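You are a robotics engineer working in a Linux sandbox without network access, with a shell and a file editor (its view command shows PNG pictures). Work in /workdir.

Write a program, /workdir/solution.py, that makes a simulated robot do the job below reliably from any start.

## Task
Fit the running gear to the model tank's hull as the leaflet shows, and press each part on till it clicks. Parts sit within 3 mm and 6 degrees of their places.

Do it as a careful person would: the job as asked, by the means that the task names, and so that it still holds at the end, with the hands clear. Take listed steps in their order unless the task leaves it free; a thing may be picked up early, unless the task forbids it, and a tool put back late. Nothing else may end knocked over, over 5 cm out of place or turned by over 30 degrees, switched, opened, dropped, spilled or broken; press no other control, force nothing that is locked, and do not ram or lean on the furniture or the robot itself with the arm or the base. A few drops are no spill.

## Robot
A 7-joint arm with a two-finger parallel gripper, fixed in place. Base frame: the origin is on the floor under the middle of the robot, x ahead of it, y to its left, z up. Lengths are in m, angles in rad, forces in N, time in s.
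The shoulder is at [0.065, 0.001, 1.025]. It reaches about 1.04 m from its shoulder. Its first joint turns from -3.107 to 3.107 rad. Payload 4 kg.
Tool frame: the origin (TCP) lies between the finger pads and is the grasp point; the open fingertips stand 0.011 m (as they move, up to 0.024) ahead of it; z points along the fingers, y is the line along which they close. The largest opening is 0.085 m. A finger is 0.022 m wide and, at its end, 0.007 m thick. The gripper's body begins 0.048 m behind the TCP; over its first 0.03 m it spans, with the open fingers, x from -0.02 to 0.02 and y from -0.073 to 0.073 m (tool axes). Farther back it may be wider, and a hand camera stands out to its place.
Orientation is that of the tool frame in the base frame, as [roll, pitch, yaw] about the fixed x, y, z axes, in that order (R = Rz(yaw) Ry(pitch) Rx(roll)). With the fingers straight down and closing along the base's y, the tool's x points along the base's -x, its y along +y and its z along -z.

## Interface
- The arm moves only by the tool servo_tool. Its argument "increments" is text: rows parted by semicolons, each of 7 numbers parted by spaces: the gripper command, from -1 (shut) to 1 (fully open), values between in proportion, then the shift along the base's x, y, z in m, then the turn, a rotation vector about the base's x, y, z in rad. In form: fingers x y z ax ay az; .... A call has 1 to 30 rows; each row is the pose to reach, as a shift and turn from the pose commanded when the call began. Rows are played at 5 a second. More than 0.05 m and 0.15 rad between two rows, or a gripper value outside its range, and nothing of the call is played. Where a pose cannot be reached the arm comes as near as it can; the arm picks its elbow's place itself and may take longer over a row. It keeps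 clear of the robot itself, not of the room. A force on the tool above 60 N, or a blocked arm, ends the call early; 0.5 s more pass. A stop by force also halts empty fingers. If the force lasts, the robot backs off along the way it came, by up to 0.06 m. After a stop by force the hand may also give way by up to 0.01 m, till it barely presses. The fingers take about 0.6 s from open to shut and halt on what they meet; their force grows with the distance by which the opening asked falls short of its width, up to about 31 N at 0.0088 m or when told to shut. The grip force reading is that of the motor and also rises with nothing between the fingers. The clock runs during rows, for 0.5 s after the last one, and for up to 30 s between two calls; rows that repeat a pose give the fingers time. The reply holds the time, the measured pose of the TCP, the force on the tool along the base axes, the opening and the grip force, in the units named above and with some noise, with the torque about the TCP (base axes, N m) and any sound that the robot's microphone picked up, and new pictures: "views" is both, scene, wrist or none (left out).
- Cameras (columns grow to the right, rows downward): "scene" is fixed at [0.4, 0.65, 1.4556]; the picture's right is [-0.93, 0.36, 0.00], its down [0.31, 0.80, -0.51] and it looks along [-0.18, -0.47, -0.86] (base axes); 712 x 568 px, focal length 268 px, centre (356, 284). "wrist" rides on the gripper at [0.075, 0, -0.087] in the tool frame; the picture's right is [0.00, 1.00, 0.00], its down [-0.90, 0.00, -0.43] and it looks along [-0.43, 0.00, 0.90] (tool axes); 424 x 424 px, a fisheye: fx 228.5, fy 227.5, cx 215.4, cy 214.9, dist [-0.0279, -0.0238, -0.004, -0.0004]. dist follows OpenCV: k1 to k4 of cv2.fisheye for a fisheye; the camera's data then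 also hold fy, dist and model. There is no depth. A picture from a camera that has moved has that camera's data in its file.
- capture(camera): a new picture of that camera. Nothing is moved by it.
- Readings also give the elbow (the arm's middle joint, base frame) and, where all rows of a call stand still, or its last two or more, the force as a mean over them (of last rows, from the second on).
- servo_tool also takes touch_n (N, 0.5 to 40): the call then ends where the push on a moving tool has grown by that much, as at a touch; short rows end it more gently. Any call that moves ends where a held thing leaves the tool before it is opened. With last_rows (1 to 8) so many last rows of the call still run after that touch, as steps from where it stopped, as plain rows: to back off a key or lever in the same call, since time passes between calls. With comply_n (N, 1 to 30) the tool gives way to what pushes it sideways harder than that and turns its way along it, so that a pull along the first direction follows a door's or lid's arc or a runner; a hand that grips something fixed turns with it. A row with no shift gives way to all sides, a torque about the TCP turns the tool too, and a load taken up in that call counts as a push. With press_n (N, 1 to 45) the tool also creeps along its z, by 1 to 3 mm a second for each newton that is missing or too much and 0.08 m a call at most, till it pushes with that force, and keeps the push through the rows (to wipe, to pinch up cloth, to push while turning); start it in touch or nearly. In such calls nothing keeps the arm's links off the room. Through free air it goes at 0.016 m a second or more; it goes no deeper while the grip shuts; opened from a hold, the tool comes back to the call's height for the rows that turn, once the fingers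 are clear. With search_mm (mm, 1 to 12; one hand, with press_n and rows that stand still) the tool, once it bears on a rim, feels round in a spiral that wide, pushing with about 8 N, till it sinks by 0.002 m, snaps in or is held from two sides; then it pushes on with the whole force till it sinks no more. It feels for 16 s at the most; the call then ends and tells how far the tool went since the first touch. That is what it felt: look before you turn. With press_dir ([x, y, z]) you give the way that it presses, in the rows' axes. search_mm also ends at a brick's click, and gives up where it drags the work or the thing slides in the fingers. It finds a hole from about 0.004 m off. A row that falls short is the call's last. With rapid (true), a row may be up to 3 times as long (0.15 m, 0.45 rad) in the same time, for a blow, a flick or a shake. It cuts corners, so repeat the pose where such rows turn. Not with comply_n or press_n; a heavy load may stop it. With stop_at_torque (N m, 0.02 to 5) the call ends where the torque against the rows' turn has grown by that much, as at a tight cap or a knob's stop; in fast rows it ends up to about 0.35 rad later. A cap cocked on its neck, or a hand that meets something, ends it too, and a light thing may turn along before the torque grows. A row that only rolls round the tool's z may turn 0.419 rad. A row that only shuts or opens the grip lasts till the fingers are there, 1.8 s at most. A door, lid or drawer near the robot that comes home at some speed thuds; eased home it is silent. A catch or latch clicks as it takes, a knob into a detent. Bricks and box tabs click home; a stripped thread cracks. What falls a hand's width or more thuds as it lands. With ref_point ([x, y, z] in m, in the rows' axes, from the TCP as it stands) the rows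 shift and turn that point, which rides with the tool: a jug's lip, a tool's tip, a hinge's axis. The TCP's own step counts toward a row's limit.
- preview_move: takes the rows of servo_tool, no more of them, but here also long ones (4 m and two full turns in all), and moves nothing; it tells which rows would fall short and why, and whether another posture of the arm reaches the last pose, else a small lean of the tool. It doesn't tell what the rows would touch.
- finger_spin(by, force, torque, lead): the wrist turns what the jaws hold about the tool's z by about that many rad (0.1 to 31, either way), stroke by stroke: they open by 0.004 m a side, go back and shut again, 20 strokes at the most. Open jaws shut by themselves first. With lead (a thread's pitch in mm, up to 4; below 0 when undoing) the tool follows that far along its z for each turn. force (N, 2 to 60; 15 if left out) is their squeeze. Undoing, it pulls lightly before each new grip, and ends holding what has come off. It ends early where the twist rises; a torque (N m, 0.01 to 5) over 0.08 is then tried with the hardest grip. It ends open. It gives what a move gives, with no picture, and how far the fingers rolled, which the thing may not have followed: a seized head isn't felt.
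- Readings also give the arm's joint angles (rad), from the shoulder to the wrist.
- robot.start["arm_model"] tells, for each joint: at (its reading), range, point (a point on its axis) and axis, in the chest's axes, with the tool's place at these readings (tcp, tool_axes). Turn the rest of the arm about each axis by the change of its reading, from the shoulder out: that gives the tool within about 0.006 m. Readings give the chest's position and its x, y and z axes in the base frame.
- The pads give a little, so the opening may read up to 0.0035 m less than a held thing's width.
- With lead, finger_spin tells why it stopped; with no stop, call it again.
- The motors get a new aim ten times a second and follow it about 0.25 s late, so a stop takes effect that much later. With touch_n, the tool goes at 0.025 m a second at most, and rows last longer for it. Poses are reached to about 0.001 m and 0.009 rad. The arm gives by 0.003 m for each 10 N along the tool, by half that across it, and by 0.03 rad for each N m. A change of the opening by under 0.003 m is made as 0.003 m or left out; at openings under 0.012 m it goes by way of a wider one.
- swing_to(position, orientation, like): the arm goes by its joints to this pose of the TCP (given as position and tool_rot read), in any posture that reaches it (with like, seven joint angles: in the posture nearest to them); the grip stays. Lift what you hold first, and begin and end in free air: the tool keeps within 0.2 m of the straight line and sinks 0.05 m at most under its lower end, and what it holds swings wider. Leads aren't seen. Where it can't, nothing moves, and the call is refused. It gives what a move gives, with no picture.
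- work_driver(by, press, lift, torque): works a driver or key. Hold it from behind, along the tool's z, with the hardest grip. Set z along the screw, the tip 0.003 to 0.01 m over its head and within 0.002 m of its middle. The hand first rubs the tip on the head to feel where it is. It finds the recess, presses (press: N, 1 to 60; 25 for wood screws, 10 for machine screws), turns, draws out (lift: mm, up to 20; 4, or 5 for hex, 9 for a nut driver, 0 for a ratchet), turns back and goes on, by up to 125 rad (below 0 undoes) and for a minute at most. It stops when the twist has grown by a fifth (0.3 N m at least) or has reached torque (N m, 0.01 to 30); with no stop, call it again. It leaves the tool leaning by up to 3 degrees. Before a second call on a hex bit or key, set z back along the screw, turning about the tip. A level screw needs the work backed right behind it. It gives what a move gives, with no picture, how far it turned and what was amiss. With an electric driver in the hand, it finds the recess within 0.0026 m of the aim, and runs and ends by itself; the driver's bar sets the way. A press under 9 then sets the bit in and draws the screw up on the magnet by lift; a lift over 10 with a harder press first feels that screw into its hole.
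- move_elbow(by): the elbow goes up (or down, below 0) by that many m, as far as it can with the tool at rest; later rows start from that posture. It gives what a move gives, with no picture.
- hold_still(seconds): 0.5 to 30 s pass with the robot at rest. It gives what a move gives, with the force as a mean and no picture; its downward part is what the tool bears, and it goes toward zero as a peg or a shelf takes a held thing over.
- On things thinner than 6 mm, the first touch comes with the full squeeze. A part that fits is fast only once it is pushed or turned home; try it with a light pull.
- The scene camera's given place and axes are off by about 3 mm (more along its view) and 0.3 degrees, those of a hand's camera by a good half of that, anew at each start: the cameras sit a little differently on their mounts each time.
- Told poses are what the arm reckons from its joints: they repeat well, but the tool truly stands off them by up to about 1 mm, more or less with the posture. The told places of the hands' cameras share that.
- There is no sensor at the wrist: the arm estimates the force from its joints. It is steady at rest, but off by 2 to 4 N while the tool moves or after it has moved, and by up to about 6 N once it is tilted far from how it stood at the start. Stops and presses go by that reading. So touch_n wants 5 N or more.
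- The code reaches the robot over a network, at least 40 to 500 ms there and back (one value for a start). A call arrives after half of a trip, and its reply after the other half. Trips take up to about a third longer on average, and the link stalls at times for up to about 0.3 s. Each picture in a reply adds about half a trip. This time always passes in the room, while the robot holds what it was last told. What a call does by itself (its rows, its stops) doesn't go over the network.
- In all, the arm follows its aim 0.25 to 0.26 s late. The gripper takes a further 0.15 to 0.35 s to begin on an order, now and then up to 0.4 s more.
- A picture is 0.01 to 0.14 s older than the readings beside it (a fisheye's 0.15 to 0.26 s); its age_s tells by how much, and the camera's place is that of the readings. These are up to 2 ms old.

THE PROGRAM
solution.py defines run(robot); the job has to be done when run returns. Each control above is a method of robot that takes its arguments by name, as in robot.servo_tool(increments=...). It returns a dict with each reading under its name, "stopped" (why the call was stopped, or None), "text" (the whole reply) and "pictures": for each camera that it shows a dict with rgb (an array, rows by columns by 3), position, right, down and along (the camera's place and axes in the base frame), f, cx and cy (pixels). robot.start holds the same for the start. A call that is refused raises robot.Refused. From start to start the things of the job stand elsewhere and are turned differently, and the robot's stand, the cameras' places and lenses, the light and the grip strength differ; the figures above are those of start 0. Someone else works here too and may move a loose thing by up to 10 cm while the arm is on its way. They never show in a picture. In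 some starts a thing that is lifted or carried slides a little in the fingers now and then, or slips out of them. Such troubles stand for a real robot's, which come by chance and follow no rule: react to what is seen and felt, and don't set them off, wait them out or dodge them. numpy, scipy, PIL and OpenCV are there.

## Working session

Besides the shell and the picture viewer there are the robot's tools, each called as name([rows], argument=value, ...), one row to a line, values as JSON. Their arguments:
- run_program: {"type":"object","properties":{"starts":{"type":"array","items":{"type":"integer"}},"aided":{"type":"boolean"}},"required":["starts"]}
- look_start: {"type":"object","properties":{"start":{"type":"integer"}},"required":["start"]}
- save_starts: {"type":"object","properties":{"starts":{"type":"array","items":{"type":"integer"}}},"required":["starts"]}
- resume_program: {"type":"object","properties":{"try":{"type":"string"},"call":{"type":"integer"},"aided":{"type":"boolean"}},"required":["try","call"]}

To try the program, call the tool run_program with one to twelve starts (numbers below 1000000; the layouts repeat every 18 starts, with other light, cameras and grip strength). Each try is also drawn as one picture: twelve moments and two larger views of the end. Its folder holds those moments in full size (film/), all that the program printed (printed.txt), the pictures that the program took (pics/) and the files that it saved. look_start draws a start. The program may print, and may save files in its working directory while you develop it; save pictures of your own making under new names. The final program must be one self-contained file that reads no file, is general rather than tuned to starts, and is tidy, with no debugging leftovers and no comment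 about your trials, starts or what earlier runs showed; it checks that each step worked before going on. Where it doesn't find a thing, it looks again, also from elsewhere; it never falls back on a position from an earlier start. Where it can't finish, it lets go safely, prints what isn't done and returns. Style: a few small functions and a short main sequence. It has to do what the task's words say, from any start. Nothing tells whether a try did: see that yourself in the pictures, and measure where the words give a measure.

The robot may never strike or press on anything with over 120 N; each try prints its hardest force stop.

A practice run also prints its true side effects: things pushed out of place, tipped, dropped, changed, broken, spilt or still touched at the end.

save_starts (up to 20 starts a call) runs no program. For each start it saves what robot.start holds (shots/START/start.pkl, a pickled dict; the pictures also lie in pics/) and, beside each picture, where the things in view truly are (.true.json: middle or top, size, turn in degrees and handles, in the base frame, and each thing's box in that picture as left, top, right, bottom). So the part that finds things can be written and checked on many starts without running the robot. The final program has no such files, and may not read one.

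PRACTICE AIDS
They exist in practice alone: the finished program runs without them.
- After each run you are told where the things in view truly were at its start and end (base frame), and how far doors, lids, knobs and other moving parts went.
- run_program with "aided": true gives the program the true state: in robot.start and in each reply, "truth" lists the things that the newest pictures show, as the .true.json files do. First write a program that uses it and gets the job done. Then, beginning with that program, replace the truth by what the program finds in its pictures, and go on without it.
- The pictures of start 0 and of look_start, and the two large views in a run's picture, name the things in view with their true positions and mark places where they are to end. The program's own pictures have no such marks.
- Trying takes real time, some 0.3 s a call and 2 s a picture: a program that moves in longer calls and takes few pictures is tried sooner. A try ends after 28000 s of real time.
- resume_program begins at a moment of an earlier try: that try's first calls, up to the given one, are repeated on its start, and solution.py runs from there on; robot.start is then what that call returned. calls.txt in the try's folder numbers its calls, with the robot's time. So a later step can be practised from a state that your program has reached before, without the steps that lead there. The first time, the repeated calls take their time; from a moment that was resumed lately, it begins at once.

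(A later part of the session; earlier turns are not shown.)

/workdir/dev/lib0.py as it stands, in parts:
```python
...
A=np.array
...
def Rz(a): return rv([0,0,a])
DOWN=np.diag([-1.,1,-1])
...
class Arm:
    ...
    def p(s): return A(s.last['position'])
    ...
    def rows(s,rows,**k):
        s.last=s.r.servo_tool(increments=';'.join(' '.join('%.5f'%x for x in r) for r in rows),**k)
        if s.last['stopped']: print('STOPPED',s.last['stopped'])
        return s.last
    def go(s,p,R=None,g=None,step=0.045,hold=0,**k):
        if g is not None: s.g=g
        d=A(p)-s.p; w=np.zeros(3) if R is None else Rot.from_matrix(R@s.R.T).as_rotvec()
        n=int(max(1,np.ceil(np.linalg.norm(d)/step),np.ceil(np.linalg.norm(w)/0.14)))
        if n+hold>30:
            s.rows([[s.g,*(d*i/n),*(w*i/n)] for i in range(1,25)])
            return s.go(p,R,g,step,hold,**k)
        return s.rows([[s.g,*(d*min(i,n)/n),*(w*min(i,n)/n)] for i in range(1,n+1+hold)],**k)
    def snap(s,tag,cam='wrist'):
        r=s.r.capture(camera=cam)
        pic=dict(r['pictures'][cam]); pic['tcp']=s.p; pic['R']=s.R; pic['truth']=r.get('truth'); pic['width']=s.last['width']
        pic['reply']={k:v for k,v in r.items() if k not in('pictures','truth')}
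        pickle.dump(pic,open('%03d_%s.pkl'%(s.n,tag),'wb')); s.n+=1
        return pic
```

View /workdir/v/a.png

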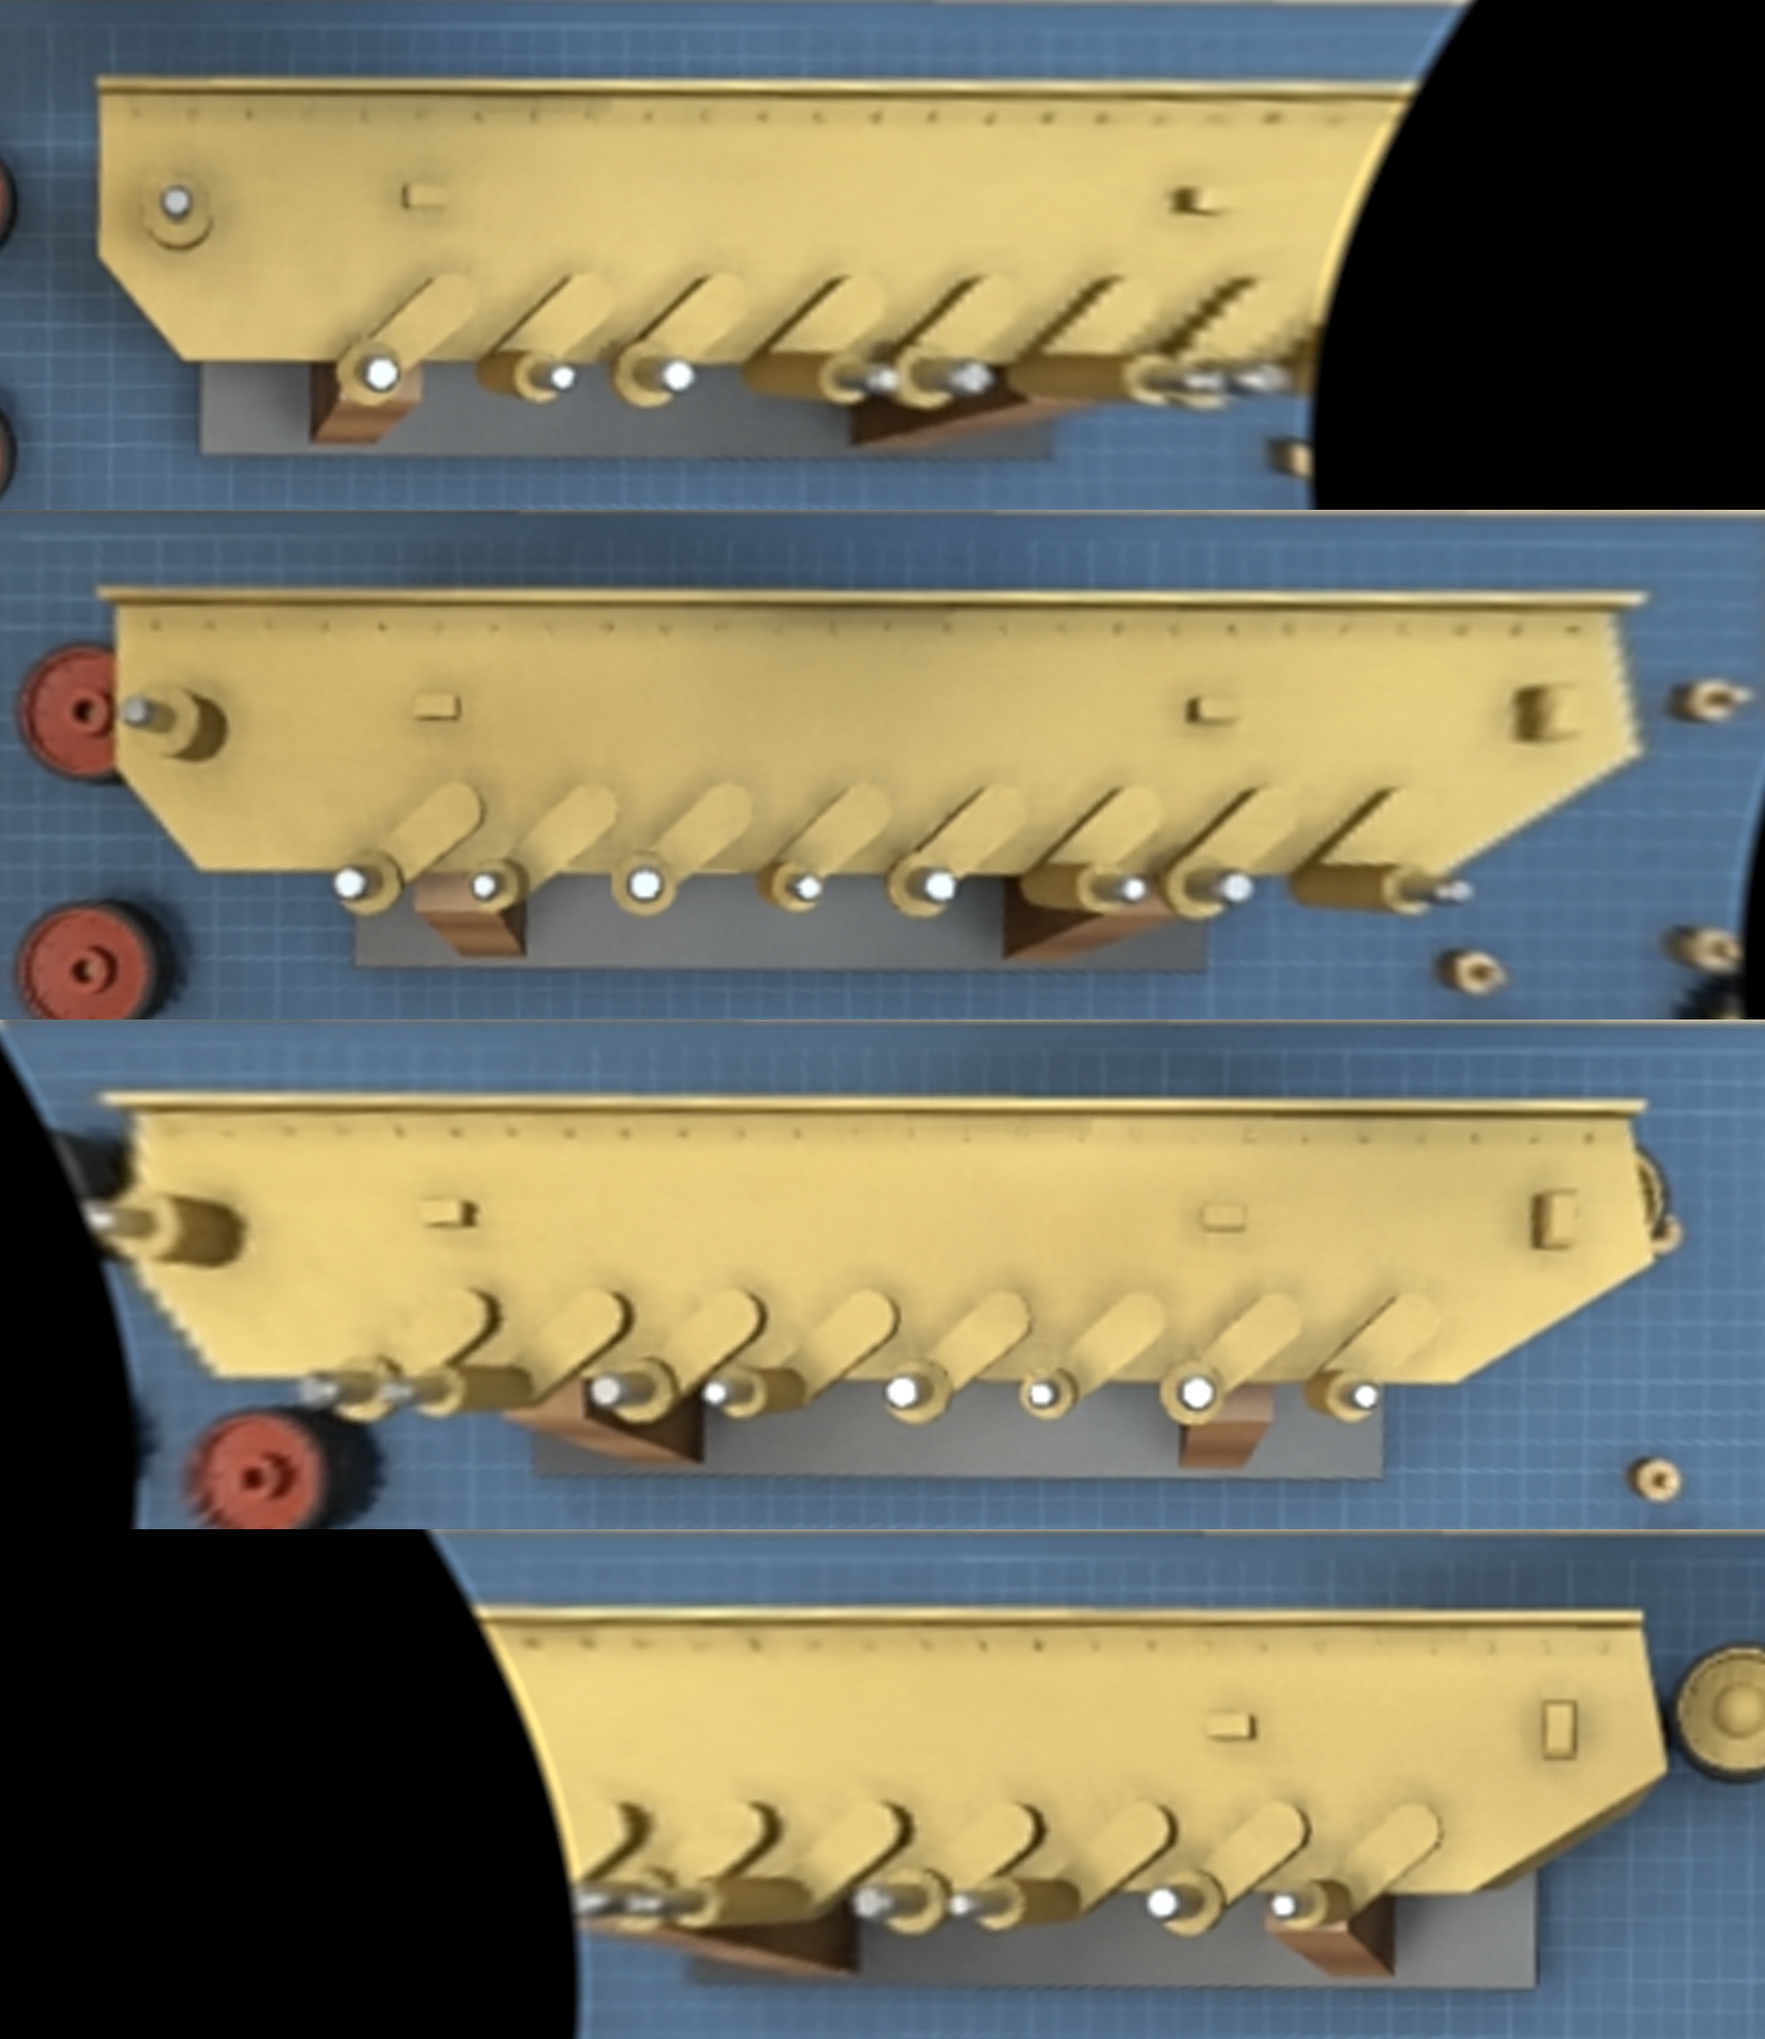

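```bash
cd /workdir; cat > dev/e2.py <<'EOF'
def G(w): return w/0.085*2-1
def show(a,tag):
    l=a.last
    extra=[x for x in l['text'].split('\n') if x.split(':')[0] not in('clock','position','tool_rot','ft_force','torque','width','gripper_force','joint angles','elbow','chest position','chest axes',"joints allow a turn about the tool's z of")]
    print(tag,l['clock'],l['position'],l['tool_rot'],'F',l['ft_force'],'w',l['width'],l['gripper_force'],extra)
def run(robot):
    a=Arm(robot)
    B=Rz(-np.pi/2); c=A([0.425,0.1,0.751])
    W=lambda *p: c+B@A(p)/1000
    R=B@DOWN
    def fine(p,n=2):
        a.go(p,R,hold=1); 
        for i in range(n):
            print('  err',((a.p-p)*1000).round(1),Rot.from_matrix(R@a.R.T).as_rotvec().round(4)); a.go(p,R,hold=1)
        print('  err',((a.p-p)*1000).round(1),Rot.from_matrix(R@a.R.T).as_rotvec().round(4))
    a.go(W(-270,-90,200),R)
    for w in (0.085,0.06,0.044,0.02,0.0):
        a.go(W(-270,-90,32),R,g=G(w),hold=4); show(a,'above')
        a.rows([[a.g,0,0,-0.001*i,0,0,0] for i in range(1,27)],touch_n=5); show(a,'touch %.3f'%w)
        a.go(W(-270,-90,32),R)
    for k,(src,x,off) in enumerate((((-220,-12),-104,(0,0)),((-220,68),-48,(1,0)),((-296,-4),8,(0,2)),((-296,76),64,(2,0)))):
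        a.go(W(*src,70),R,g=G(0.06)); fine(W(*src,26))
        a.snap('pre')
        a.g=-1; a.rows([[-1,0,0,0,0,0,0]]*3); show(a,'grip'); a.snap('grip')
        a.go(W(*src,50),step=0.01); show(a,'lift'); a.go(W(*src,160),hold=2); a.snap('held')
        a.go(W(x,16,160),R,hold=2); a.snap('over')
        fine(W(x+off[0],16+off[1],104+19+3)); show(a,'near'); a.snap('near')
        if k<2:
            for i in range(22):
                a.rows([[-1,0,0,-0.001,0,0,0]]*3); show(a,'step')
                if a.last['ft_force'][2]>25: break
        else:
            a.rows([[-1,0,0,0,0,0,0]]*10,press_n=25,search_mm=4); show(a,'search')
            print(a.last.keys())
        a.snap('in')
        a.rows([[-1,0,0,0.005,0,0,0]]*3); show(a,'ease')
        a.g=G(0.056); a.rows([[a.g,0,0,0,0,0,0]]*2); show(a,'open')
        a.go(W(x,16,160),R,hold=2); p=a.snap('after')
        print([(t['centre'],t['tilt'],t['foot_top_z']) for t in p['truth'] or [] if t['name'].startswith('inner')])
        a.go(W(*src,160))
EOF
cat dev/lib0.py dev/e2.py > solution.py
```

```text
(no output)
```

run_program(starts=[9], aided=true)

```text
start 9: the program ran to its end; ended at 188 s after 150 calls; force stops 0; side effects: none; picture: runs/004_start9/film.png
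truly, at the start (base frame, m): inner road wheel middle [0.493, 0.32, 0.763], turned -90.0 degrees; outer road wheel middle [0.502, -0.094, 0.763], turned -178.0 degrees; inner road wheel middle [0.501, 0.396, 0.763], turned -90.0 degrees; outer road wheel middle [0.391, -0.214, 0.759], turned 55.0 degrees; inner road wheel middle [0.413, 0.32, 0.763], turned -90.0 degrees; outer road wheel middle [0.371, -0.129, 0.759], turned 144.0 degrees; inner road wheel middle [0.421, 0.396, 0.763], turned -90.0 degrees; outer road wheel middle [0.297, -0.089, 0.759], turned -31.0 degrees; idler wheel middle [0.316, 0.201, 0.757], turned -22.0 degrees; final drive housing middle [0.274, 0.29, 0.757], turned 171.0 degrees; drive sprocket middle [0.278, 0.011, 0.758], turned 117.0 degrees; sprocket hub cover middle [0.376, 0.143, 0.757], turned -104.0 degrees; tank hull middle [0.471, 0.1, 0.809], turned -90.0 degrees; tank project board middle [0.425, 0.1, 0.752], turned -90.0 degrees; tank leaflet middle [0.723, 0.211, 0.873], turned -99.0 degrees
truly, at the end (base frame, m): inner road wheel middle [0.443, 0.149, 0.852], turned -90.0 degrees; outer road wheel middle [0.502, -0.093, 0.763], turned -178.0 degrees; inner road wheel middle [0.443, 0.037, 0.852], turned -91.0 degrees; outer road wheel middle [0.391, -0.214, 0.759], turned 55.0 degrees; inner road wheel middle [0.443, 0.205, 0.852], turned -90.0 degrees; outer road wheel middle [0.371, -0.129, 0.759], turned 144.0 degrees; inner road wheel middle [0.443, 0.093, 0.852], turned -90.0 degrees; outer road wheel middle [0.297, -0.089, 0.759], turned -31.0 degrees; idler wheel middle [0.316, 0.201, 0.757], turned -22.0 degrees; final drive housing middle [0.274, 0.29, 0.757], turned 171.0 degrees; drive sprocket middle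 [0.277, 0.011, 0.758], turned 117.0 degrees; sprocket hub cover middle [0.376, 0.143, 0.757], turned -104.0 degrees; tank leaflet middle [0.723, 0.211, 0.873], turned -99.0 degrees; tank hull middle [0.471, 0.1, 0.809], turned -90.0 degrees; tank project board middle [0.425, 0.1, 0.752], turned -90.0 degrees
ool_rot', 'ft_force', 'mean force', 'torque', 'width', 'gripper_force', 'joint angles', 'elbow', "joints allow a turn about the tool's z of", 'the tool went since the first touch', 'chest position', 'chest axes', 'heard', 'stopped in row 10', 'truth', 'pictures'])
ease 147.1 [0.4425, 0.0935, 0.865] [3.135, -0.007, 1.571] F [-0.3, 1.9, -10.7] w 0.0433 31.6 ['mean force: [-0.22, 1.91, -10.85]']
open 149.3 [0.4425, 0.0935, 0.865] [3.135, -0.007, 1.571] F [-2.9, 0.1, -1.0] w 0.056 0.1 ['mean force: [-2.86, 0.11, -1.02]']
[([0.443, 0.149, 0.852], 0, [0.846, 0.857]), ([0.501, 0.396, 0.763], 0, [0.758, 0.769]), ([0.443, 0.205, 0.852], 0, [0.846, 0.857]), ([0.443, 0.093, 0.852], 0, [0.846, 0.857])]
  err [-0.1  0.3 -0.3] [-0.002   0.0006 -0.0022]
  err [ 0.2 -0.4 -0.5] [ 0.007  -0.0016  0.0088]
  err [ 0.  -0.1  0.2] [-0.002  -0.0006 -0.0022]
grip 161.1 [0.5012, 0.396, 0.7773] [3.14, -0.002, 1.573] F [-1.6, 1.0, -0.6] w 0.0433 31.1 ['mean force: [-1.47, 0.9, -0.14]']
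lift 162.4 [0.5012, 0.3959, 0.8013] [3.14, -0.002, 1.573] F [-1.9, 0.8, -0.3] w 0.0433 31.7 []
  err [0.3 0.3 0. ] [-0.002   0.0016 -0.0002]
  err [0.2 0.3 0. ] [-0.002   0.0016 -0.0002]
  err [-0.3 -0.5  0.2] [ 0.007  -0.0016 -0.0002]
near 170.1 [0.4407, 0.0335, 0.8772] [-3.14, 0.007, 1.571] F [-1.0, 0.0, 0.4] w 0.0433 31.6 []
STOPPED stopped in row 10: it sank and bears again, or is held from two sides; the commanded pose is now the measured one
search 180.4 [0.4429, 0.037, 0.8617] [3.14, 0.005, 1.557] F [-1.5, -0.1, 0.5] w 0.0433 32.0 ['mean force: [-2.18, 0.48, 9.39]', 'the tool went since the first touch: [0.002, 0.0035, -0.0149]', 'heard: snap', 'stopped in row 10: it sank and bears again, or is held from two sides; the commanded pose is now the measured one']
dict_keys(['stopped', 'text', 'clock', 'position', 'tool_rot', 'ft_force', 'mean force', 'torque', 'width', 'gripper_force', 'joint angles', 'elbow', "joints allow a turn about the tool's z of", 'the tool went since the first touch', 'chest position', 'chest axes', 'heard', 'stopped in row 10', 'truth', 'pictures'])
ease 181.8 [0.4429, 0.037, 0.8617] [3.14, 0.005, 1.557] F [1.4, 0.2, -12.1] w 0.0433 31.8 ['mean force: [1.38, 0.27, -11.85]']
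open 183.6 [0.4426, 0.0369, 0.8628] [3.138, 0.005, 1.557] F [-3.4, -1.3, 2.2] w 0.056 0.0 ['mean force: [-2.81, -0.81, 1.06]']
[([0.443, 0.149, 0.852], 0, [0.846, 0.857]), ([0.443, 0.037, 0.852], 0, [0.846, 0.857]), ([0.443, 0.205, 0.852], 0, [0.846, 0.857]), ([0.443, 0.093, 0.852], 0, [0.846, 0.857])]
```

```bash
cd /workdir; cat runs/004*/printed.txt | cut -c1-330 | head -105
```

```text
above 5.2 [0.3349, 0.3699, 0.7842] [3.136, -0.004, 1.573] F [-0.9, 0.2, -0.1] w 0.0853 0.2 ['mean force: [-1.03, 0.01, -0.35]']
STOPPED stopped in row 23: the force on the tool changed by as much as was asked; the commanded pose now lies on the row's line, as far along as the tool got
touch 0.085 10.3 [0.3352, 0.3703, 0.7628] [3.136, -0.004, 1.573] F [-1.7, 0.8, -0.2] w 0.0853 0.0 ["stopped in row 23: the force on the tool changed by as much as was asked; the commanded pose now lies on the row's line, as far along as the tool got"]
above 12.8 [0.335, 0.3699, 0.7822] [-3.138, -0.004, 1.573] F [-0.3, -0.3, -0.1] w 0.0603 0.1 ['mean force: [-0.29, -0.48, -0.17]']
STOPPED stopped in row 16: the force on the tool changed by as much as was asked; the commanded pose now lies on the row's line, as far along as the tool got
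touch 0.060 16.6 [0.3352, 0.3701, 0.771] [-3.138, -0.004, 1.573] F [-2.2, -0.9, 2.4] w 0.0601 0.1 ["stopped in row 16: the force on the tool changed by as much as was asked; the commanded pose now lies on the row's line, as far along as the tool got"]
above 19.1 [0.335, 0.3699, 0.7833] [3.138, 0.007, 1.571] F [-1.7, 0.2, -1.0] w 0.0444 0.1 ['mean force: [-1.86, 0.52, -0.86]']
STOPPED stopped in row 11: the force on the tool changed by as much as was asked; the commanded pose now lies on the row's line, as far along as the tool got
touch 0.044 21.9 [0.3351, 0.3701, 0.774] [3.138, 0.007, 1.571] F [-1.6, -1.8, 1.1] w 0.0444 0.1 ["stopped in row 11: the force on the tool changed by as much as was asked; the commanded pose now lies on the row's line, as far along as the tool got"]
above 24.3 [0.3347, 0.369, 0.7826] [3.136, -0.002, 1.571] F [-1.1, -1.3, -0.2] w 0.0204 0.0 ['mean force: [-1.05, -1.06, -0.44]']
STOPPED stopped in row 11: the force on the tool changed by as much as was asked; the commanded pose now lies on the row's line, as far along as the tool got
touch 0.020 27.1 [0.3349, 0.3694, 0.7761] [3.138, -0.002, 1.571] F [-3.1, -1.3, 0.3] w 0.0204 0.1 ["stopped in row 11: the force on the tool changed by as much as was asked; the commanded pose now lies on the row's line, as far along as the tool got"]
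above 29.7 [0.3345, 0.37, 0.7836] [-3.142, 0.0, 1.572] F [-1.8, 0.6, 0.3] w 0.0 24.7 ['mean force: [-1.66, 0.64, 0.23]']
STOPPED stopped in row 11: the force on the tool changed by as much as was asked; the commanded pose now lies on the row's line, as far along as the tool got
touch 0.000 32.6 [0.3351, 0.3702, 0.7758] [-3.142, 0.0, 1.572] F [-2.2, -0.7, 0.9] w 0.0 24.3 ["stopped in row 11: the force on the tool changed by as much as was asked; the commanded pose now lies on the row's line, as far along as the tool got"]
  err [ 1.3 -0.1 -0.2] [ 0.004  -0.0056  0.0028]
  err [-0.4  0.2  0.2] [-0.004   0.0066 -0.0052]
  err [-0.2  0.2  0.1] [ 0.003  -0.0036  0.0038]
grip 39.5 [0.4128, 0.3201, 0.7771] [-3.138, 0.003, 1.567] F [-0.4, -0.7, 0.1] w 0.0433 31.2 ['mean force: [-0.76, -0.53, -0.09]']
lift 40.8 [0.4126, 0.3203, 0.8008] [-3.138, 0.003, 1.567] F [-1.1, -1.9, 0.3] w 0.0433 31.4 []
  err [ 0.   0.6 -0.4] [-0.      0.0026 -0.0072]
  err [-0.4  0.3  0.8] [0.     0.0016 0.0018]
  err [-0.3 -0.6 -0.9] [-0.     -0.0006  0.0018]
near 47.3 [0.4407, 0.2034, 0.8761] [-3.141, 0.0, 1.569] F [-1.4, 0.7, 0.9] w 0.0433 31.7 []
step 48.7 [0.4408, 0.2034, 0.8753] [-3.141, 0.0, 1.569] F [-1.2, 1.7, -0.3] w 0.0433 32.1 ['mean force: [-1.1, 1.43, 0.02]']
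step 49.9 [0.4407, 0.2032, 0.8742] [-3.141, 0.0, 1.569] F [-1.1, 0.4, 0.4] w 0.0433 32.1 ['mean force: [-1.05, 0.5, 0.43]']
step 51.1 [0.4409, 0.2032, 0.8739] [-3.141, 0.0, 1.569] F [-2.2, 0.3, 0.3] w 0.0433 31.8 ['mean force: [-1.71, 0.34, 0.46]']
step 52.3 [0.441, 0.2033, 0.8739] [3.14, 0.0, 1.569] F [-2.6, 0.3, 2.3] w 0.0433 31.5 ['mean force: [-2.56, 0.34, 2.23]']
step 53.5 [0.4411, 0.2033, 0.8739] [3.14, -0.002, 1.569] F [-3.1, -0.1, 4.3] w 0.0433 31.7 ['mean force: [-3.14, 0.03, 4.38]']
step 54.7 [0.4411, 0.2033, 0.8739] [3.14, -0.002, 1.569] F [-3.8, -0.1, 6.4] w 0.0433 31.7 ['mean force: [-3.67, -0.24, 6.35]']
step 55.9 [0.4411, 0.2033, 0.8739] [3.138, -0.002, 1.569] F [-4.0, -0.5, 8.2] w 0.0433 31.6 ['mean force: [-4.17, -0.52, 8.33]']
step 57.1 [0.4411, 0.2033, 0.8738] [3.138, -0.002, 1.569] F [-4.6, -1.0, 10.3] w 0.0433 31.6 ['mean force: [-4.64, -0.8, 10.3]']
step 58.2 [0.4412, 0.2033, 0.8738] [3.138, -0.004, 1.569] F [-5.1, -1.1, 12.5] w 0.0433 31.5 ['mean force: [-5.16, -1.09, 12.32]']
step 59.4 [0.4425, 0.2049, 0.8673] [3.138, -0.002, 1.571] F [1.8, 1.5, 0.0] w 0.0433 32.2 ['mean force: [1.79, 1.43, -0.13]']
step 60.6 [0.4425, 0.2049, 0.8661] [3.137, -0.004, 1.571] F [2.0, 1.4, 0.5] w 0.0433 32.5 ['mean force: [1.78, 1.64, 0.69]']
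step 61.8 [0.4425, 0.2049, 0.8659] [3.137, -0.002, 1.571] F [1.4, 1.1, 2.7] w 0.0433 31.3 ['mean force: [1.27, 1.19, 2.7]']
step 63.0 [0.4425, 0.2049, 0.8659] [3.137, -0.002, 1.571] F [1.2, 1.3, 2.8] w 0.0433 31.8 ['mean force: [1.31, 1.19, 2.78]']
step 64.2 [0.4425, 0.2049, 0.8657] [3.137, -0.002, 1.571] F [0.9, 0.9, 4.7] w 0.0433 31.6 ['mean force: [0.84, 0.96, 4.7]']
step 65.4 [0.4424, 0.2047, 0.8656] [3.135, -0.002, 1.571] F [0.5, 0.5, 7.2] w 0.0433 31.9 ['mean force: [0.51, 0.55, 7.19]']
step 66.6 [0.4424, 0.2046, 0.8656] [3.135, -0.002, 1.571] F [-0.1, 0.1, 9.5] w 0.0433 31.3 ['mean force: [-0.04, 0.21, 9.53]']
step 67.8 [0.4425, 0.2046, 0.8655] [3.135, -0.004, 1.571] F [-0.4, -0.2, 11.6] w 0.0433 31.8 ['mean force: [-0.46, -0.07, 11.51]']
step 69.0 [0.4425, 0.2046, 0.8654] [3.135, -0.004, 1.571] F [-0.9, -0.2, 13.5] w 0.0433 31.5 ['mean force: [-0.97, -0.32, 13.6]']
step 70.2 [0.4427, 0.2046, 0.8652] [3.138, -0.002, 1.571] F [-2.0, -0.3, 14.7] w 0.0433 31.1 ['mean force: [-1.46, -0.5, 15.17]']
step 71.4 [0.4428, 0.2047, 0.8652] [3.138, -0.002, 1.571] F [-2.0, -0.5, 15.4] w 0.0433 32.0 ['mean force: [-2.04, -0.44, 15.21]']
step 72.6 [0.4427, 0.205, 0.8644] [3.136, -0.002, 1.571] F [-2.3, 0.1, 17.4] w 0.0433 32.1 ['mean force: [-2.1, -0.04, 17.12]', 'heard: snap']
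step 73.8 [0.4427, 0.205, 0.8644] [3.136, -0.002, 1.571] F [-2.8, -0.5, 19.9] w 0.0433 31.8 ['mean force: [-2.76, -0.46, 19.8]']
ease 75.1 [0.4427, 0.205, 0.8644] [3.138, -0.002, 1.571] F [-0.4, 0.8, 9.9] w 0.0433 32.0 ['mean force: [-0.33, 0.85, 9.94]']
open 76.9 [0.4427, 0.205, 0.8644] [3.138, -0.002, 1.571] F [-0.4, -0.2, 0.5] w 0.056 0.1 ['mean force: [-0.2, -0.26, 0.58]']
[([0.493, 0.32, 0.763], 0, [0.758, 0.769]), ([0.501, 0.396, 0.763], 0, [0.758, 0.769]), ([0.443, 0.205, 0.852], 0, [0.846, 0.857]), ([0.421, 0.396, 0.763], 0, [0.758, 0.769])]
  err [ 0.  -0.   0.4] [-0.002  -0.0036  0.0068]
  err [-0.2  0.2  0.2] [-0.      0.0066 -0.0032]
  err [ 0.5 -0.6 -0.9] [-0.002  -0.0016 -0.0032]
grip 86.0 [0.4935, 0.3194, 0.7761] [-3.14, -0.003, 1.574] F [-2.9, 0.1, 0.3] w 0.0433 31.9 ['mean force: [-2.91, 0.1, 0.37]']
lift 87.3 [0.4932, 0.3209, 0.802] [-3.14, -0.003, 1.574] F [-0.2, 1.2, -1.0] w 0.0433 32.0 []
  err [ 0.6 -0.2  0. ] [-0.005   0.0016  0.0018]
  err [-0.4 -0.1  0. ] [ 0.003   0.0006 -0.0002]
  err [0.6 0.4 0. ] [0.003  0.0006 0.0018]
near 94.0 [0.4416, 0.1474, 0.877] [3.141, 0.003, 1.569] F [-2.0, -0.3, 1.5] w 0.0433 31.5 []
step 95.3 [0.4414, 0.1473, 0.8759] [3.141, 0.003, 1.569] F [-2.1, -0.1, 0.2] w 0.0433 31.0 ['mean force: [-2.07, -0.05, 0.25]']
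step 96.5 [0.4413, 0.1472, 0.8748] [3.141, 0.003, 1.569] F [-2.0, -0.5, -1.1] w 0.0433 32.0 ['mean force: [-1.98, -0.49, -0.96]']
step 97.7 [0.4414, 0.1472, 0.874] [3.141, 0.003, 1.569] F [-1.6, -0.3, -1.2] w 0.0433 31.7 ['mean force: [-1.61, -0.3, -1.24]']
step 98.9 [0.4415, 0.1473, 0.8728] [3.141, 0.003, 1.569] F [-1.8, 0.6, -0.2] w 0.0433 32.1 ['mean force: [-1.8, 0.7, -0.36]']
step 100.1 [0.4415, 0.1475, 0.872] [3.141, 0.003, 1.569] F [-0.9, 2.0, 1.3] w 0.0433 32.1 ['mean force: [-1.09, 1.78, 1.26]']
step 101.3 [0.4416, 0.1476, 0.8718] [3.141, 0.003, 1.569] F [-1.5, 2.1, 3.4] w 0.0433 32.1 ['mean force: [-1.53, 2.07, 3.12]']
step 102.5 [0.4422, 0.148, 0.8712] [3.14, 0.002, 1.571] F [-1.6, 1.9, 4.2] w 0.0433 32.2 ['mean force: [-1.59, 1.87, 4.44]']
step 103.7 [0.4421, 0.148, 0.8712] [3.138, 0.002, 1.571] F [-0.3, 2.3, 4.8] w 0.0433 31.9 ['mean force: [-0.6, 2.27, 5.01]']
step 104.9 [0.4423, 0.1482, 0.8708] [3.136, 0.0, 1.571] F [-1.4, 2.4, 6.5] w 0.0433 32.2 ['mean force: [-1.8, 2.54, 6.65]']
step 106.1 [0.4424, 0.1483, 0.8707] [3.136, 0.0, 1.571] F [-1.8, 2.3, 8.4] w 0.0433 32.1 ['mean force: [-1.89, 2.22, 8.46]']
step 107.3 [0.4426, 0.1481, 0.8658] [3.138, 0.002, 1.571] F [0.3, 2.8, -0.6] w 0.0433 31.7 ['mean force: [0.26, 2.21, 0.86]']
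step 108.5 [0.4426, 0.1483, 0.8653] [3.14, 0.002, 1.571] F [-0.3, 2.3, 1.5] w 0.0433 31.5 ['mean force: [-0.13, 2.45, 1.44]']
step 109.7 [0.4426, 0.1483, 0.8653] [3.14, 0.002, 1.571] F [-0.4, 2.1, 2.8] w 0.0433 31.7 ['mean force: [-0.44, 2.34, 2.59]']
step 110.9 [0.4426, 0.1483, 0.8651] [3.14, 0.002, 1.571] F [-0.8, 2.1, 4.6] w 0.0433 31.9 ['mean force: [-0.85, 2.02, 4.53]']
step 112.1 [0.4426, 0.1483, 0.865] [3.14, 0.0, 1.571] F [-1.3, 1.7, 6.7] w 0.0433 31.6 ['mean force: [-1.31, 1.71, 6.65]']
step 113.3 [0.4426, 0.1483, 0.8649] [3.14, -0.002, 1.571] F [-2.3, 0.9, 8.4] w 0.0433 31.5 ['mean force: [-2.24, 1.15, 8.51]']
step 114.5 [0.4426, 0.1483, 0.8647] [3.138, 0.0, 1.571] F [-2.6, 1.0, 10.7] w 0.0433 32.5 ['mean force: [-2.75, 0.99, 10.67]']
step 115.7 [0.4426, 0.1483, 0.8646] [3.138, 0.0, 1.571] F [-3.1, 0.8, 12.5] w 0.0433 31.8 ['mean force: [-3.19, 0.86, 12.6]']
step 116.9 [0.4426, 0.1484, 0.8635] [3.14, -0.002, 1.571] F [-2.5, 1.3, 12.7] w 0.0433 31.8 ['mean force: [-2.55, 1.21, 12.91]', 'heard: snap']
step 118.1 [0.4426, 0.1484, 0.8635] [3.14, 0.0, 1.569] F [-3.3, 0.7, 15.3] w 0.0433 31.7 ['mean force: [-3.29, 0.67, 15.16]']
step 119.3 [0.4426, 0.1483, 0.8633] [3.138, 0.0, 1.569] F [-3.7, 0.4, 16.8] w 0.0433 31.6 ['mean force: [-3.67, 0.47, 16.72]']
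step 120.5 [0.4426, 0.1484, 0.8633] [3.138, 0.0, 1.569] F [-3.8, 0.6, 17.1] w 0.0433 31.8 ['mean force: [-3.69, 0.49, 17.05]']
ease 121.8 [0.4426, 0.1484, 0.8633] [3.138, 0.0, 1.569] F [-1.8, 1.3, 8.9] w 0.0433 32.1 ['mean force: [-1.81, 1.29, 8.94]']
open 124.0 [0.4426, 0.1484, 0.8633] [3.14, 0.0, 1.569] F [-2.7, 0.7, 0.1] w 0.056 0.1 ['mean force: [-2.46, 0.73, 0.02]']
[([0.443, 0.149, 0.852], 0, [0.846, 0.857]), ([0.501, 0.396, 0.763], 0, [0.758, 0.769]), ([0.443, 0.205, 0.852], 0, [0.846, 0.857]), ([0.421, 0.396, 0.763], 0, [0.758, 0.769])]
  err [ 0.  -0.2  0.5] [ 0.     -0.0036 -0.0002]
  err [-0.3 -0.3 -0.5] [ 0.     -0.0036 -0.0002]
  err [0.1 0.7 0.5] [-0.007   0.0086 -0.0002]
grip 133.5 [0.4213, 0.397, 0.7778] [3.134, 0.002, 1.571] F [-0.8, 0.0, 0.2] w 0.0433 31.8 ['mean force: [-0.91, 0.22, 0.19]']
lift 134.8 [0.4208, 0.3953, 0.8004] [3.134, 0.002, 1.571] F [-1.3, -1.6, 0.5] w 0.0433 32.1 []
  err [-0.2  0.4 -0.5] [-0.003  -0.0006 -0.0012]
  err [0.5 0.3 0.3] [ 0.005  -0.0016 -0.0022]
  err [0.5 0.1 0.4] [-0.006   0.0016 -0.0022]
near 142.1 [0.4435, 0.0921, 0.8774] [3.14, -0.006, 1.573] F [-2.1, 1.4, -0.3] w 0.0433 31.5 []
STOPPED stopped in row 10: it sank and bears again, or is held from two sides; the commanded pose is now the measured one
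search 145.8 [0.4425, 0.0935, 0.865] [3.135, -0.007, 1.571] F [-3.4, 1.7, 1.3] w 0.0433 31.4 ['mean force: [-3.37, 1.83, 7.99]', 'the tool went since the first touch: [-0.0006, 0.0002, -0.0077]', 'heard: snap', 'stopped in row 10: it sank and bears again, or is held from two sides; the commanded pose is now the measured one']
dict_keys(['stopped', 'text', 'clock', 'position', 'tool_rot', 'ft_force', 'mean force', 'torque', 'width', 'gripper_force', 'joint angles', 'elbow', "joints allow a turn about the tool's z of", 'the tool went since the first touch', 'chest position', 'chest axes', 'heard', 'stopped in row 10', 'truth', 'pictures'])
ease 147.1 [0.4425, 0.0935, 0.865] [3.135, -0.007, 1.571] F [-0.3, 1.9, -10.7] w 0.0433 31.6 ['mean force: [-0.22, 1.91, -10.85]']
open 149.3 [0.4425, 0.0935, 0.865] [3.135, -0.007, 1.571] F [-2.9, 0.1, -1.0] w 0.056 0.1 ['mean force: [-2.86, 0.11, -1.02]']
[([0.443, 0.149, 0.852], 0, [0.846, 0.857]), ([0.501, 0.396, 0.763], 0, [0.758, 0.769]), ([0.443, 0.205, 0.852], 0, [0.846, 0.857]), ([0.443, 0.093, 0.852], 0, [0.846, 0.857])]
  err [-0.1  0.3 -0.3] [-0.002   0.0006 -0.0022]
  err [ 0.2 -0.4 -0.5] [ 0.007  -0.0016  0.0088]
  err [ 0.  -0.1  0.2] [-0.002  -0.0006 -0.0022]
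grip 161.1 [0.5012, 0.396, 0.7773] [3.14, -0.002, 1.573] F [-1.6, 1.0, -0.6] w 0.0433 31.1 ['mean force: [-1.47, 0.9, -0.14]']
lift 162.4 [0.5012, 0.3959, 0.8013] [3.14, -0.002, 1.573] F [-1.9, 0.8, -0.3] w 0.0433 31.7 []
  err [0.3 0.3 0. ] [-0.002   0.0016 -0.0002]
  err [0.2 0.3 0. ] [-0.002   0.0016 -0.0002]
```

```bash
cd /workdir; cat > dev/lib1.py <<'EOF'
import pickle, time
import numpy as np, cv2
from scipy.spatial.transform import Rotation as Rot
A=np.array
def unit(v): v=A(v,float); return v/np.linalg.norm(v)
def rv(v): return Rot.from_rotvec(v).as_matrix()
def Rz(a): return rv([0,0,a])
def wrap(a): return (a+np.pi)%(2*np.pi)-np.pi
FLIP=np.diag([1.,-1,-1])
CAM=A([0.075,0,-0.087]); UP=A([0,0,1.]); SH=A([0.06,0,1.025])
def G(w): return w/0.085*2-1
def lean_to(n):
    c=np.cross(UP,n); s=np.linalg.norm(c)
    return c/(s+1e-12)*np.arctan2(s,n[2])
def split(p,R):
    l=lean_to(-R[:,2]); x=rv(-l)@R[:,0]; w=p-0.31*R[:,2]-SH; b=np.arctan2(w[1],w[0])
    return l,b+wrap(np.arctan2(x[1],x[0])-b)
def reachable(p,R):
    for k in range(40):
        w=p-0.31*R[:,2]-SH; d=np.linalg.norm(w)
        if 0.26<d<0.71: break
        R=rv(np.cross(UP,unit(w*[1,1,0]))*(0.02 if d<0.5 else -0.02))@R
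    return R
class Arm:
    def __init__(s,robot):
        s.r=robot; s.last=robot.start; s.g=1.0; s.n=0
    @property
    def p(s): return A(s.last['position'])
    @property
    def R(s): return Rot.from_euler('xyz',s.last['tool_rot']).as_matrix()
    def rows(s,rows,**k):
        s.last=s.r.servo_tool(increments=';'.join(' '.join('%.5f'%x for x in r) for r in rows),**k)
        if s.last['stopped']: print('STOPPED',s.last['stopped'])
        return s.last
    def go(s,p,R=None,g=None,step=0.045,hold=0,**k):
        if g is not None: s.g=g
        p=A(p); R=s.R if R is None else R
        p0,R0=s.p,s.R; l0,y0=split(p0,R0); l1,y1=split(p,R)
        n=int(max(1,np.ceil(np.linalg.norm(p-p0)/step),np.ceil((abs(y1-y0)+np.linalg.norm(l1-l0))/0.14)))
        rows=[[s.g,*((p-p0)*t),*Rot.from_matrix(rv(l0+(l1-l0)*t)@Rz(y0+(y1-y0)*t)@FLIP@R0.T).as_rotvec()] for t in np.minimum(np.arange(1,n+hold+1)/n,1)]
        if len(rows)>20:
            s.rows(rows[:16]); return s.go(p,R,g,step,hold,**k)
        s.rows(rows,**k)
        e=np.linalg.norm(s.p-p); er=Rot.from_matrix(R@s.R.T).magnitude()
        if e>0.003 or er>0.03: print('SHORT',p.round(3),round(e,4),round(er,3),s.last['joint angles'])
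        return s.last
    def save(s,tag,cam='wrist'):
        r=s.last
        pic=dict(r['pictures'][cam]); pic['tcp']=s.p; pic['R']=s.R; pic['truth']=r.get('truth'); pic['width']=r['width']; pic['q']=r['joint angles']
        pickle.dump(pic,open('%03d_%s.pkl'%(s.n,tag),'wb')); s.n+=1
        return pic
    def look(s,p,R,tag,cam='wrist'):
        s.go(p,R,hold=2,views=cam); return s.save(tag,cam)
def board(robot):
    inn=[x for x in robot.start['truth'] if x['name'].startswith('inner')]
    B=Rz(np.radians(inn[0]['yaw'])); c=np.mean([x['centre'] for x in inn],0)-B@A([-0.258,0.032,0]); c[2]=0.751
    return B,c
EOF
cat > dev/e3.py <<'EOF'
def run(robot):
    a=Arm(robot); B,c=board(robot)
    W=lambda *p: c+B@A(p)/1000
    def hover(x,y,yaw,tag,z=160,lean=(0,0,0)):
        R=B@rv(lean)@Rz(yaw)@FLIP; p=W(x,y,z); a.look(p,reachable(p,R),tag)
    a.go(W(-200,0,300),reachable(W(-200,0,300),B@Rz(np.pi)@FLIP))
    for x in (-200,-60,80,220,360): hover(x,40,np.pi,'survey')
    hover(100,40,np.pi/2,'survey'); hover(-60,40,np.pi/2,'survey',lean=(0.4,0,0))
    for x in (-330,-180,-30,120,250): hover(x,-60,0,'survey')
    T=[t for t in robot.start['truth'] if 'tank' not in t['name'] and 'carton' not in t['name']]
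    T=[t for t in T if not t['name'].startswith(('inner','outer')) or t['tilt']]
    T.sort(key=lambda t:-((A(t['centre'])-c)@B)[0])
    for t in T:
        q=(A(t['centre'])-c)@B*1000
        yaw=0 if q[0]>0 else np.pi
        hover(q[0],q[1],yaw,'hover')
        p=W(q[0],q[1],q[2]+50); a.look(p,reachable(p,B@Rz(yaw)@FLIP),t['name'].split()[0])
        a.go(W(q[0],q[1],160))
EOF
cat dev/lib1.py dev/e3.py > solution.py
```

```text
(no output)
```

run_program(starts=[2,7,11,14], aided=true)

```text
start 2: the program crashed; ended at 910 s after 990 calls; force stops 0; side effects: none; picture: runs/005_start2/film.png
truly, at the start (base frame, m): inner road wheel middle [0.693, 0.22, 0.763], turned -90.0 degrees; outer road wheel middle [0.758, -0.216, 0.759], turned 13.0 degrees; inner road wheel middle [0.701, 0.296, 0.763], turned -90.0 degrees; outer road wheel middle [0.699, -0.324, 0.761], turned 93.0 degrees; inner road wheel middle [0.613, 0.22, 0.763], turned -90.0 degrees; outer road wheel middle [0.761, -0.3, 0.759], turned 89.0 degrees; inner road wheel middle [0.621, 0.296, 0.763], turned -90.0 degrees; outer road wheel middle [0.621, -0.296, 0.766], turned -90.0 degrees; idler wheel middle [0.551, 0.079, 0.757], turned -80.0 degrees; final drive housing middle [0.535, 0.283, 0.761], turned 98.0 degrees; drive sprocket middle [0.473, -0.203, 0.757], turned -114.0 degrees; sprocket hub cover middle [0.527, -0.293, 0.757], turned -2.0 degrees; tank hull middle [0.671, 0.0, 0.809], turned -90.0 degrees; tank project board middle [0.625, 0.0, 0.752], turned -90.0 degrees
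truly, at the end (base frame, m): inner road wheel middle [0.693, 0.22, 0.763], turned -90.0 degrees; outer road wheel middle [0.758, -0.216, 0.759], turned 13.0 degrees; inner road wheel middle [0.701, 0.296, 0.763], turned -90.0 degrees; outer road wheel middle [0.699, -0.324, 0.761], turned 93.0 degrees; inner road wheel middle [0.613, 0.22, 0.763], turned -90.0 degrees; outer road wheel middle [0.761, -0.3, 0.759], turned 89.0 degrees; inner road wheel middle [0.621, 0.296, 0.763], turned -90.0 degrees; outer road wheel middle [0.621, -0.296, 0.766], turned -90.0 degrees; idler wheel middle [0.551, 0.079, 0.757], turned -80.0 degrees; final drive housing middle [0.535, 0.283, 0.761], turned 98.0 degrees; drive sprocket middle [0.473, -0.203, 0.757], turned -114.0 degrees; sprocket hub cover middle [0.527, -0.293, 0.757], turned -2.0 degrees; tank project board middle [0.625, 0.0, 0.752], turned -90.0 degrees; tank hull middle [0.671, 0.0, 0.809], turned -90.0 degrees
Traceback (most recent call last):
  File "solution.py", line 63, in run
    a.go(W(-200,0,300),reachable(W(-200,0,300),B@Rz(np.pi)@FLIP))
    ~~~~^^^^^^^^^^^^^^^^^^^^^^^^^^^^^^^^^^^^^^^^^^^^^^^^^^^^^^^^^
  File "solution.py", line 42, in go
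    s.rows(rows[:16]); return s.go(p,R,g,step,hold,**k)
                              ~~~~^^^^^^^^^^^^^^^^^^^^^
  File "solution.py", line 42, in go
    s.rows(rows[:16]); return s.go(p,R,g,step,hold,**k)
                              ~~~~^^^^^^^^^^^^^^^^^^^^^
  File "solution.py", line 42, in go
    s.rows(rows[:16]); return s.go(p,R,g,step,hold,**k)
                              ~~~~^^^^^^^^^^^^^^^^^^^^^
  File "solution.py", line 32, in rows
    s.last=s.r.servo_tool(increments=';'.join(' '.join('%.5f'%x for x in r) for r in rows),**k)
           ~~~~~~~~~~~~~~^^^^^^^^^^^^^^^^^^^^^^^^^^^^^^^^^^^^^^^^^^^^^^^^^^^^^^^^^^^^^^^^^^^^^^
RecursionError: maximum recursion depth exceeded

start 7: the program ran to its end; ended at 55 s after 29 calls; force stops 0; side effects: none; picture: runs/005_start7/film.png
truly, at the start (base frame, m): inner road wheel middle [0.264, 0.575, 0.763], turned -45.0 degrees; outer road wheel middle [0.608, 0.315, 0.759], turned 108.0 degrees; inner road wheel middle [0.216, 0.634, 0.763], turned -45.0 degrees; outer road wheel middle [0.544, 0.117, 0.759], turned 26.0 degrees; inner road wheel middle [0.207, 0.518, 0.763], turned -45.0 degrees; outer road wheel middle [0.458, 0.156, 0.759], turned 108.0 degrees; inner road wheel middle [0.159, 0.578, 0.763], turned -45.0 degrees; outer road wheel middle [0.347, 0.177, 0.755], turned -135.0 degrees; idler wheel middle [0.146, 0.428, 0.757], turned -151.0 degrees; final drive housing middle [0.288, 0.241, 0.757], turned -65.0 degrees; drive sprocket middle [0.193, 0.342, 0.759], turned 43.0 degrees; sprocket hub cover middle [0.25, 0.387, 0.757], turned -86.0 degrees; tank hull middle [0.404, 0.404, 0.809], turned -45.0 degrees; tank project board middle [0.371, 0.371, 0.752], turned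 -45.0 degrees
truly, at the end (base frame, m): inner road wheel middle [0.264, 0.575, 0.763], turned -45.0 degrees; outer road wheel middle [0.608, 0.315, 0.759], turned 108.0 degrees; inner road wheel middle [0.216, 0.634, 0.763], turned -45.0 degrees; outer road wheel middle [0.544, 0.117, 0.759], turned 26.0 degrees; inner road wheel middle [0.207, 0.518, 0.763], turned -45.0 degrees; outer road wheel middle [0.458, 0.156, 0.759], turned 108.0 degrees; inner road wheel middle [0.159, 0.578, 0.763], turned -45.0 degrees; outer road wheel middle [0.347, 0.177, 0.755], turned -135.0 degrees; idler wheel middle [0.146, 0.428, 0.757], turned -151.0 degrees; final drive housing middle [0.288, 0.241, 0.757], turned -65.0 degrees; drive sprocket middle [0.193, 0.342, 0.759], turned 43.0 degrees; sprocket hub cover middle [0.25, 0.387, 0.757], turned -86.0 degrees; tank hull middle [0.404, 0.404, 0.809], turned -45.0 degrees; tank project board middle [0.371, 0.371, 0.752], turned -45.0 degrees
truly, parts that move: brown carton left wall turns from 90 (shut) to 0 (open) degrees: 2 at the start, 2 to 2 on the way, 2 at the end

start 11: the program ran to its end; ended at 69 s after 33 calls; force stops 1, the hardest at 60 N; side effects: none; picture: runs/005_start11/film.png
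truly, at the start (base frame, m): inner road wheel middle [0.61, -0.158, 0.763], turned -135.0 degrees; outer road wheel middle [0.311, -0.499, 0.759], turned 57.0 degrees; inner road wheel middle [0.67, -0.11, 0.763], turned -135.0 degrees; outer road wheel middle [0.265, -0.431, 0.759], turned -62.0 degrees; inner road wheel middle [0.554, -0.101, 0.763], turned -135.0 degrees; outer road wheel middle [0.264, -0.612, 0.754], turned 143.0 degrees; inner road wheel middle [0.613, -0.053, 0.763], turned -135.0 degrees; outer road wheel middle [0.116, -0.465, 0.754], turned -156.0 degrees; idler wheel middle [0.501, 0.008, 0.757], turned 74.0 degrees; final drive housing middle [0.158, -0.399, 0.761], turned 109.0 degrees; drive sprocket middle [0.315, -0.275, 0.761], turned -7.0 degrees; sprocket hub cover middle [0.179, -0.233, 0.75], turned 75.0 degrees; tank hull middle [0.439, -0.298, 0.809], turned -135.0 degrees; tank project board middle [0.407, -0.265, 0.752], turned -135.0 degrees
truly, at the end (base frame, m): inner road wheel middle [0.61, -0.158, 0.763], turned -135.0 degrees; outer road wheel middle [0.311, -0.499, 0.759], turned 57.0 degrees; inner road wheel middle [0.67, -0.11, 0.763], turned -135.0 degrees; outer road wheel middle [0.265, -0.431, 0.759], turned -62.0 degrees; inner road wheel middle [0.554, -0.101, 0.763], turned -135.0 degrees; outer road wheel middle [0.264, -0.612, 0.754], turned 143.0 degrees; inner road wheel middle [0.613, -0.053, 0.763], turned -135.0 degrees; outer road wheel middle [0.116, -0.465, 0.754], turned -156.0 degrees; idler wheel middle [0.501, 0.008, 0.757], turned 74.0 degrees; final drive housing middle [0.158, -0.399, 0.761], turned 109.0 degrees; drive sprocket middle [0.315, -0.275, 0.761], turned -7.0 degrees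; sprocket hub cover middle [0.179, -0.233, 0.75], turned 75.0 degrees; tank hull middle [0.439, -0.298, 0.809], turned -135.0 degrees; tank project board middle [0.407, -0.265, 0.752], turned -135.0 degrees
truly, parts that move: brown carton left wall turns from 90 (shut) to 0 (open) degrees: 2 at the start, 2 to 2 on the way, 2 at the end; brown carton left top flap turns from 90 (shut) to 0 (open) degrees: 0 at the start, 0 to 0 on the way, 0 at the end
STOPPED stopped in row 5: the force on the tool passed its limit at 60 N (the readings are from after the stop); the commanded pose is now the measured one
SHORT [ 0.315 -0.275  0.811] 0.0076 0.003 [-0.796, 0.508, 0.042, 2.059, -0.035, 0.576, -1.496]

start 14: the program ran to its end; ended at 60 s after 32 calls; force stops 0; side effects: none; picture: runs/005_start14/film.png
truly, at the start (base frame, m): inner road wheel middle [0.122, 0.646, 0.763], turned -45.0 degrees; outer road wheel middle [0.403, 0.488, 0.755], turned 156.0 degrees; inner road wheel middle [0.074, 0.705, 0.763], turned -45.0 degrees; outer road wheel middle [0.515, 0.299, 0.763], turned 105.0 degrees; inner road wheel middle [0.066, 0.589, 0.763], turned -45.0 degrees; outer road wheel middle [0.372, 0.15, 0.759], turned -25.0 degrees; inner road wheel middle [0.018, 0.648, 0.763], turned -45.0 degrees; outer road wheel middle [0.332, 0.231, 0.759], turned 20.0 degrees; idler wheel middle [0.04, 0.487, 0.757], turned -2.0 degrees; final drive housing middle [0.108, 0.377, 0.761], turned -68.0 degrees; drive sprocket middle [0.225, 0.23, 0.756], turned -133.0 degrees; sprocket hub cover middle [0.051, 0.406, 0.746], turned -140.0 degrees
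truly, at the end (base frame, m): inner road wheel middle [0.122, 0.646, 0.763], turned -45.0 degrees; outer road wheel middle [0.403, 0.488, 0.755], turned 156.0 degrees; inner road wheel middle [0.074, 0.705, 0.763], turned -45.0 degrees; outer road wheel middle [0.515, 0.299, 0.763], turned 105.0 degrees; inner road wheel middle [0.066, 0.589, 0.763], turned -45.0 degrees; outer road wheel middle [0.372, 0.15, 0.759], turned -25.0 degrees; inner road wheel middle [0.018, 0.648, 0.763], turned -45.0 degrees; outer road wheel middle [0.332, 0.231, 0.759], turned 20.0 degrees; idler wheel middle [0.04, 0.487, 0.757], turned -2.0 degrees; final drive housing middle [0.108, 0.377, 0.761], turned -68.0 degrees; drive sprocket middle [0.225, 0.23, 0.756], turned -133.0 degrees; sprocket hub cover middle [0.051, 0.406, 0.746], turned -140.0 degrees; tank hull middle [0.262, 0.474, 0.809], turned -45.0 degrees; tank project board middle [0.23, 0.442, 0.752], turned -45.0 degrees; tank leaflet middle [0.399, 0.741, 0.873], turned -56.0 degrees
truly, parts that move: brown carton left wall turns from 90 (shut) to 0 (open) degrees: 2 at the start, 2 to 2 on the way, 2 at the end; brown carton left top flap turns from 90 (shut) to 0 (open) degrees: 0 at the start, 0 to 0 on the way, 0 at the end
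```

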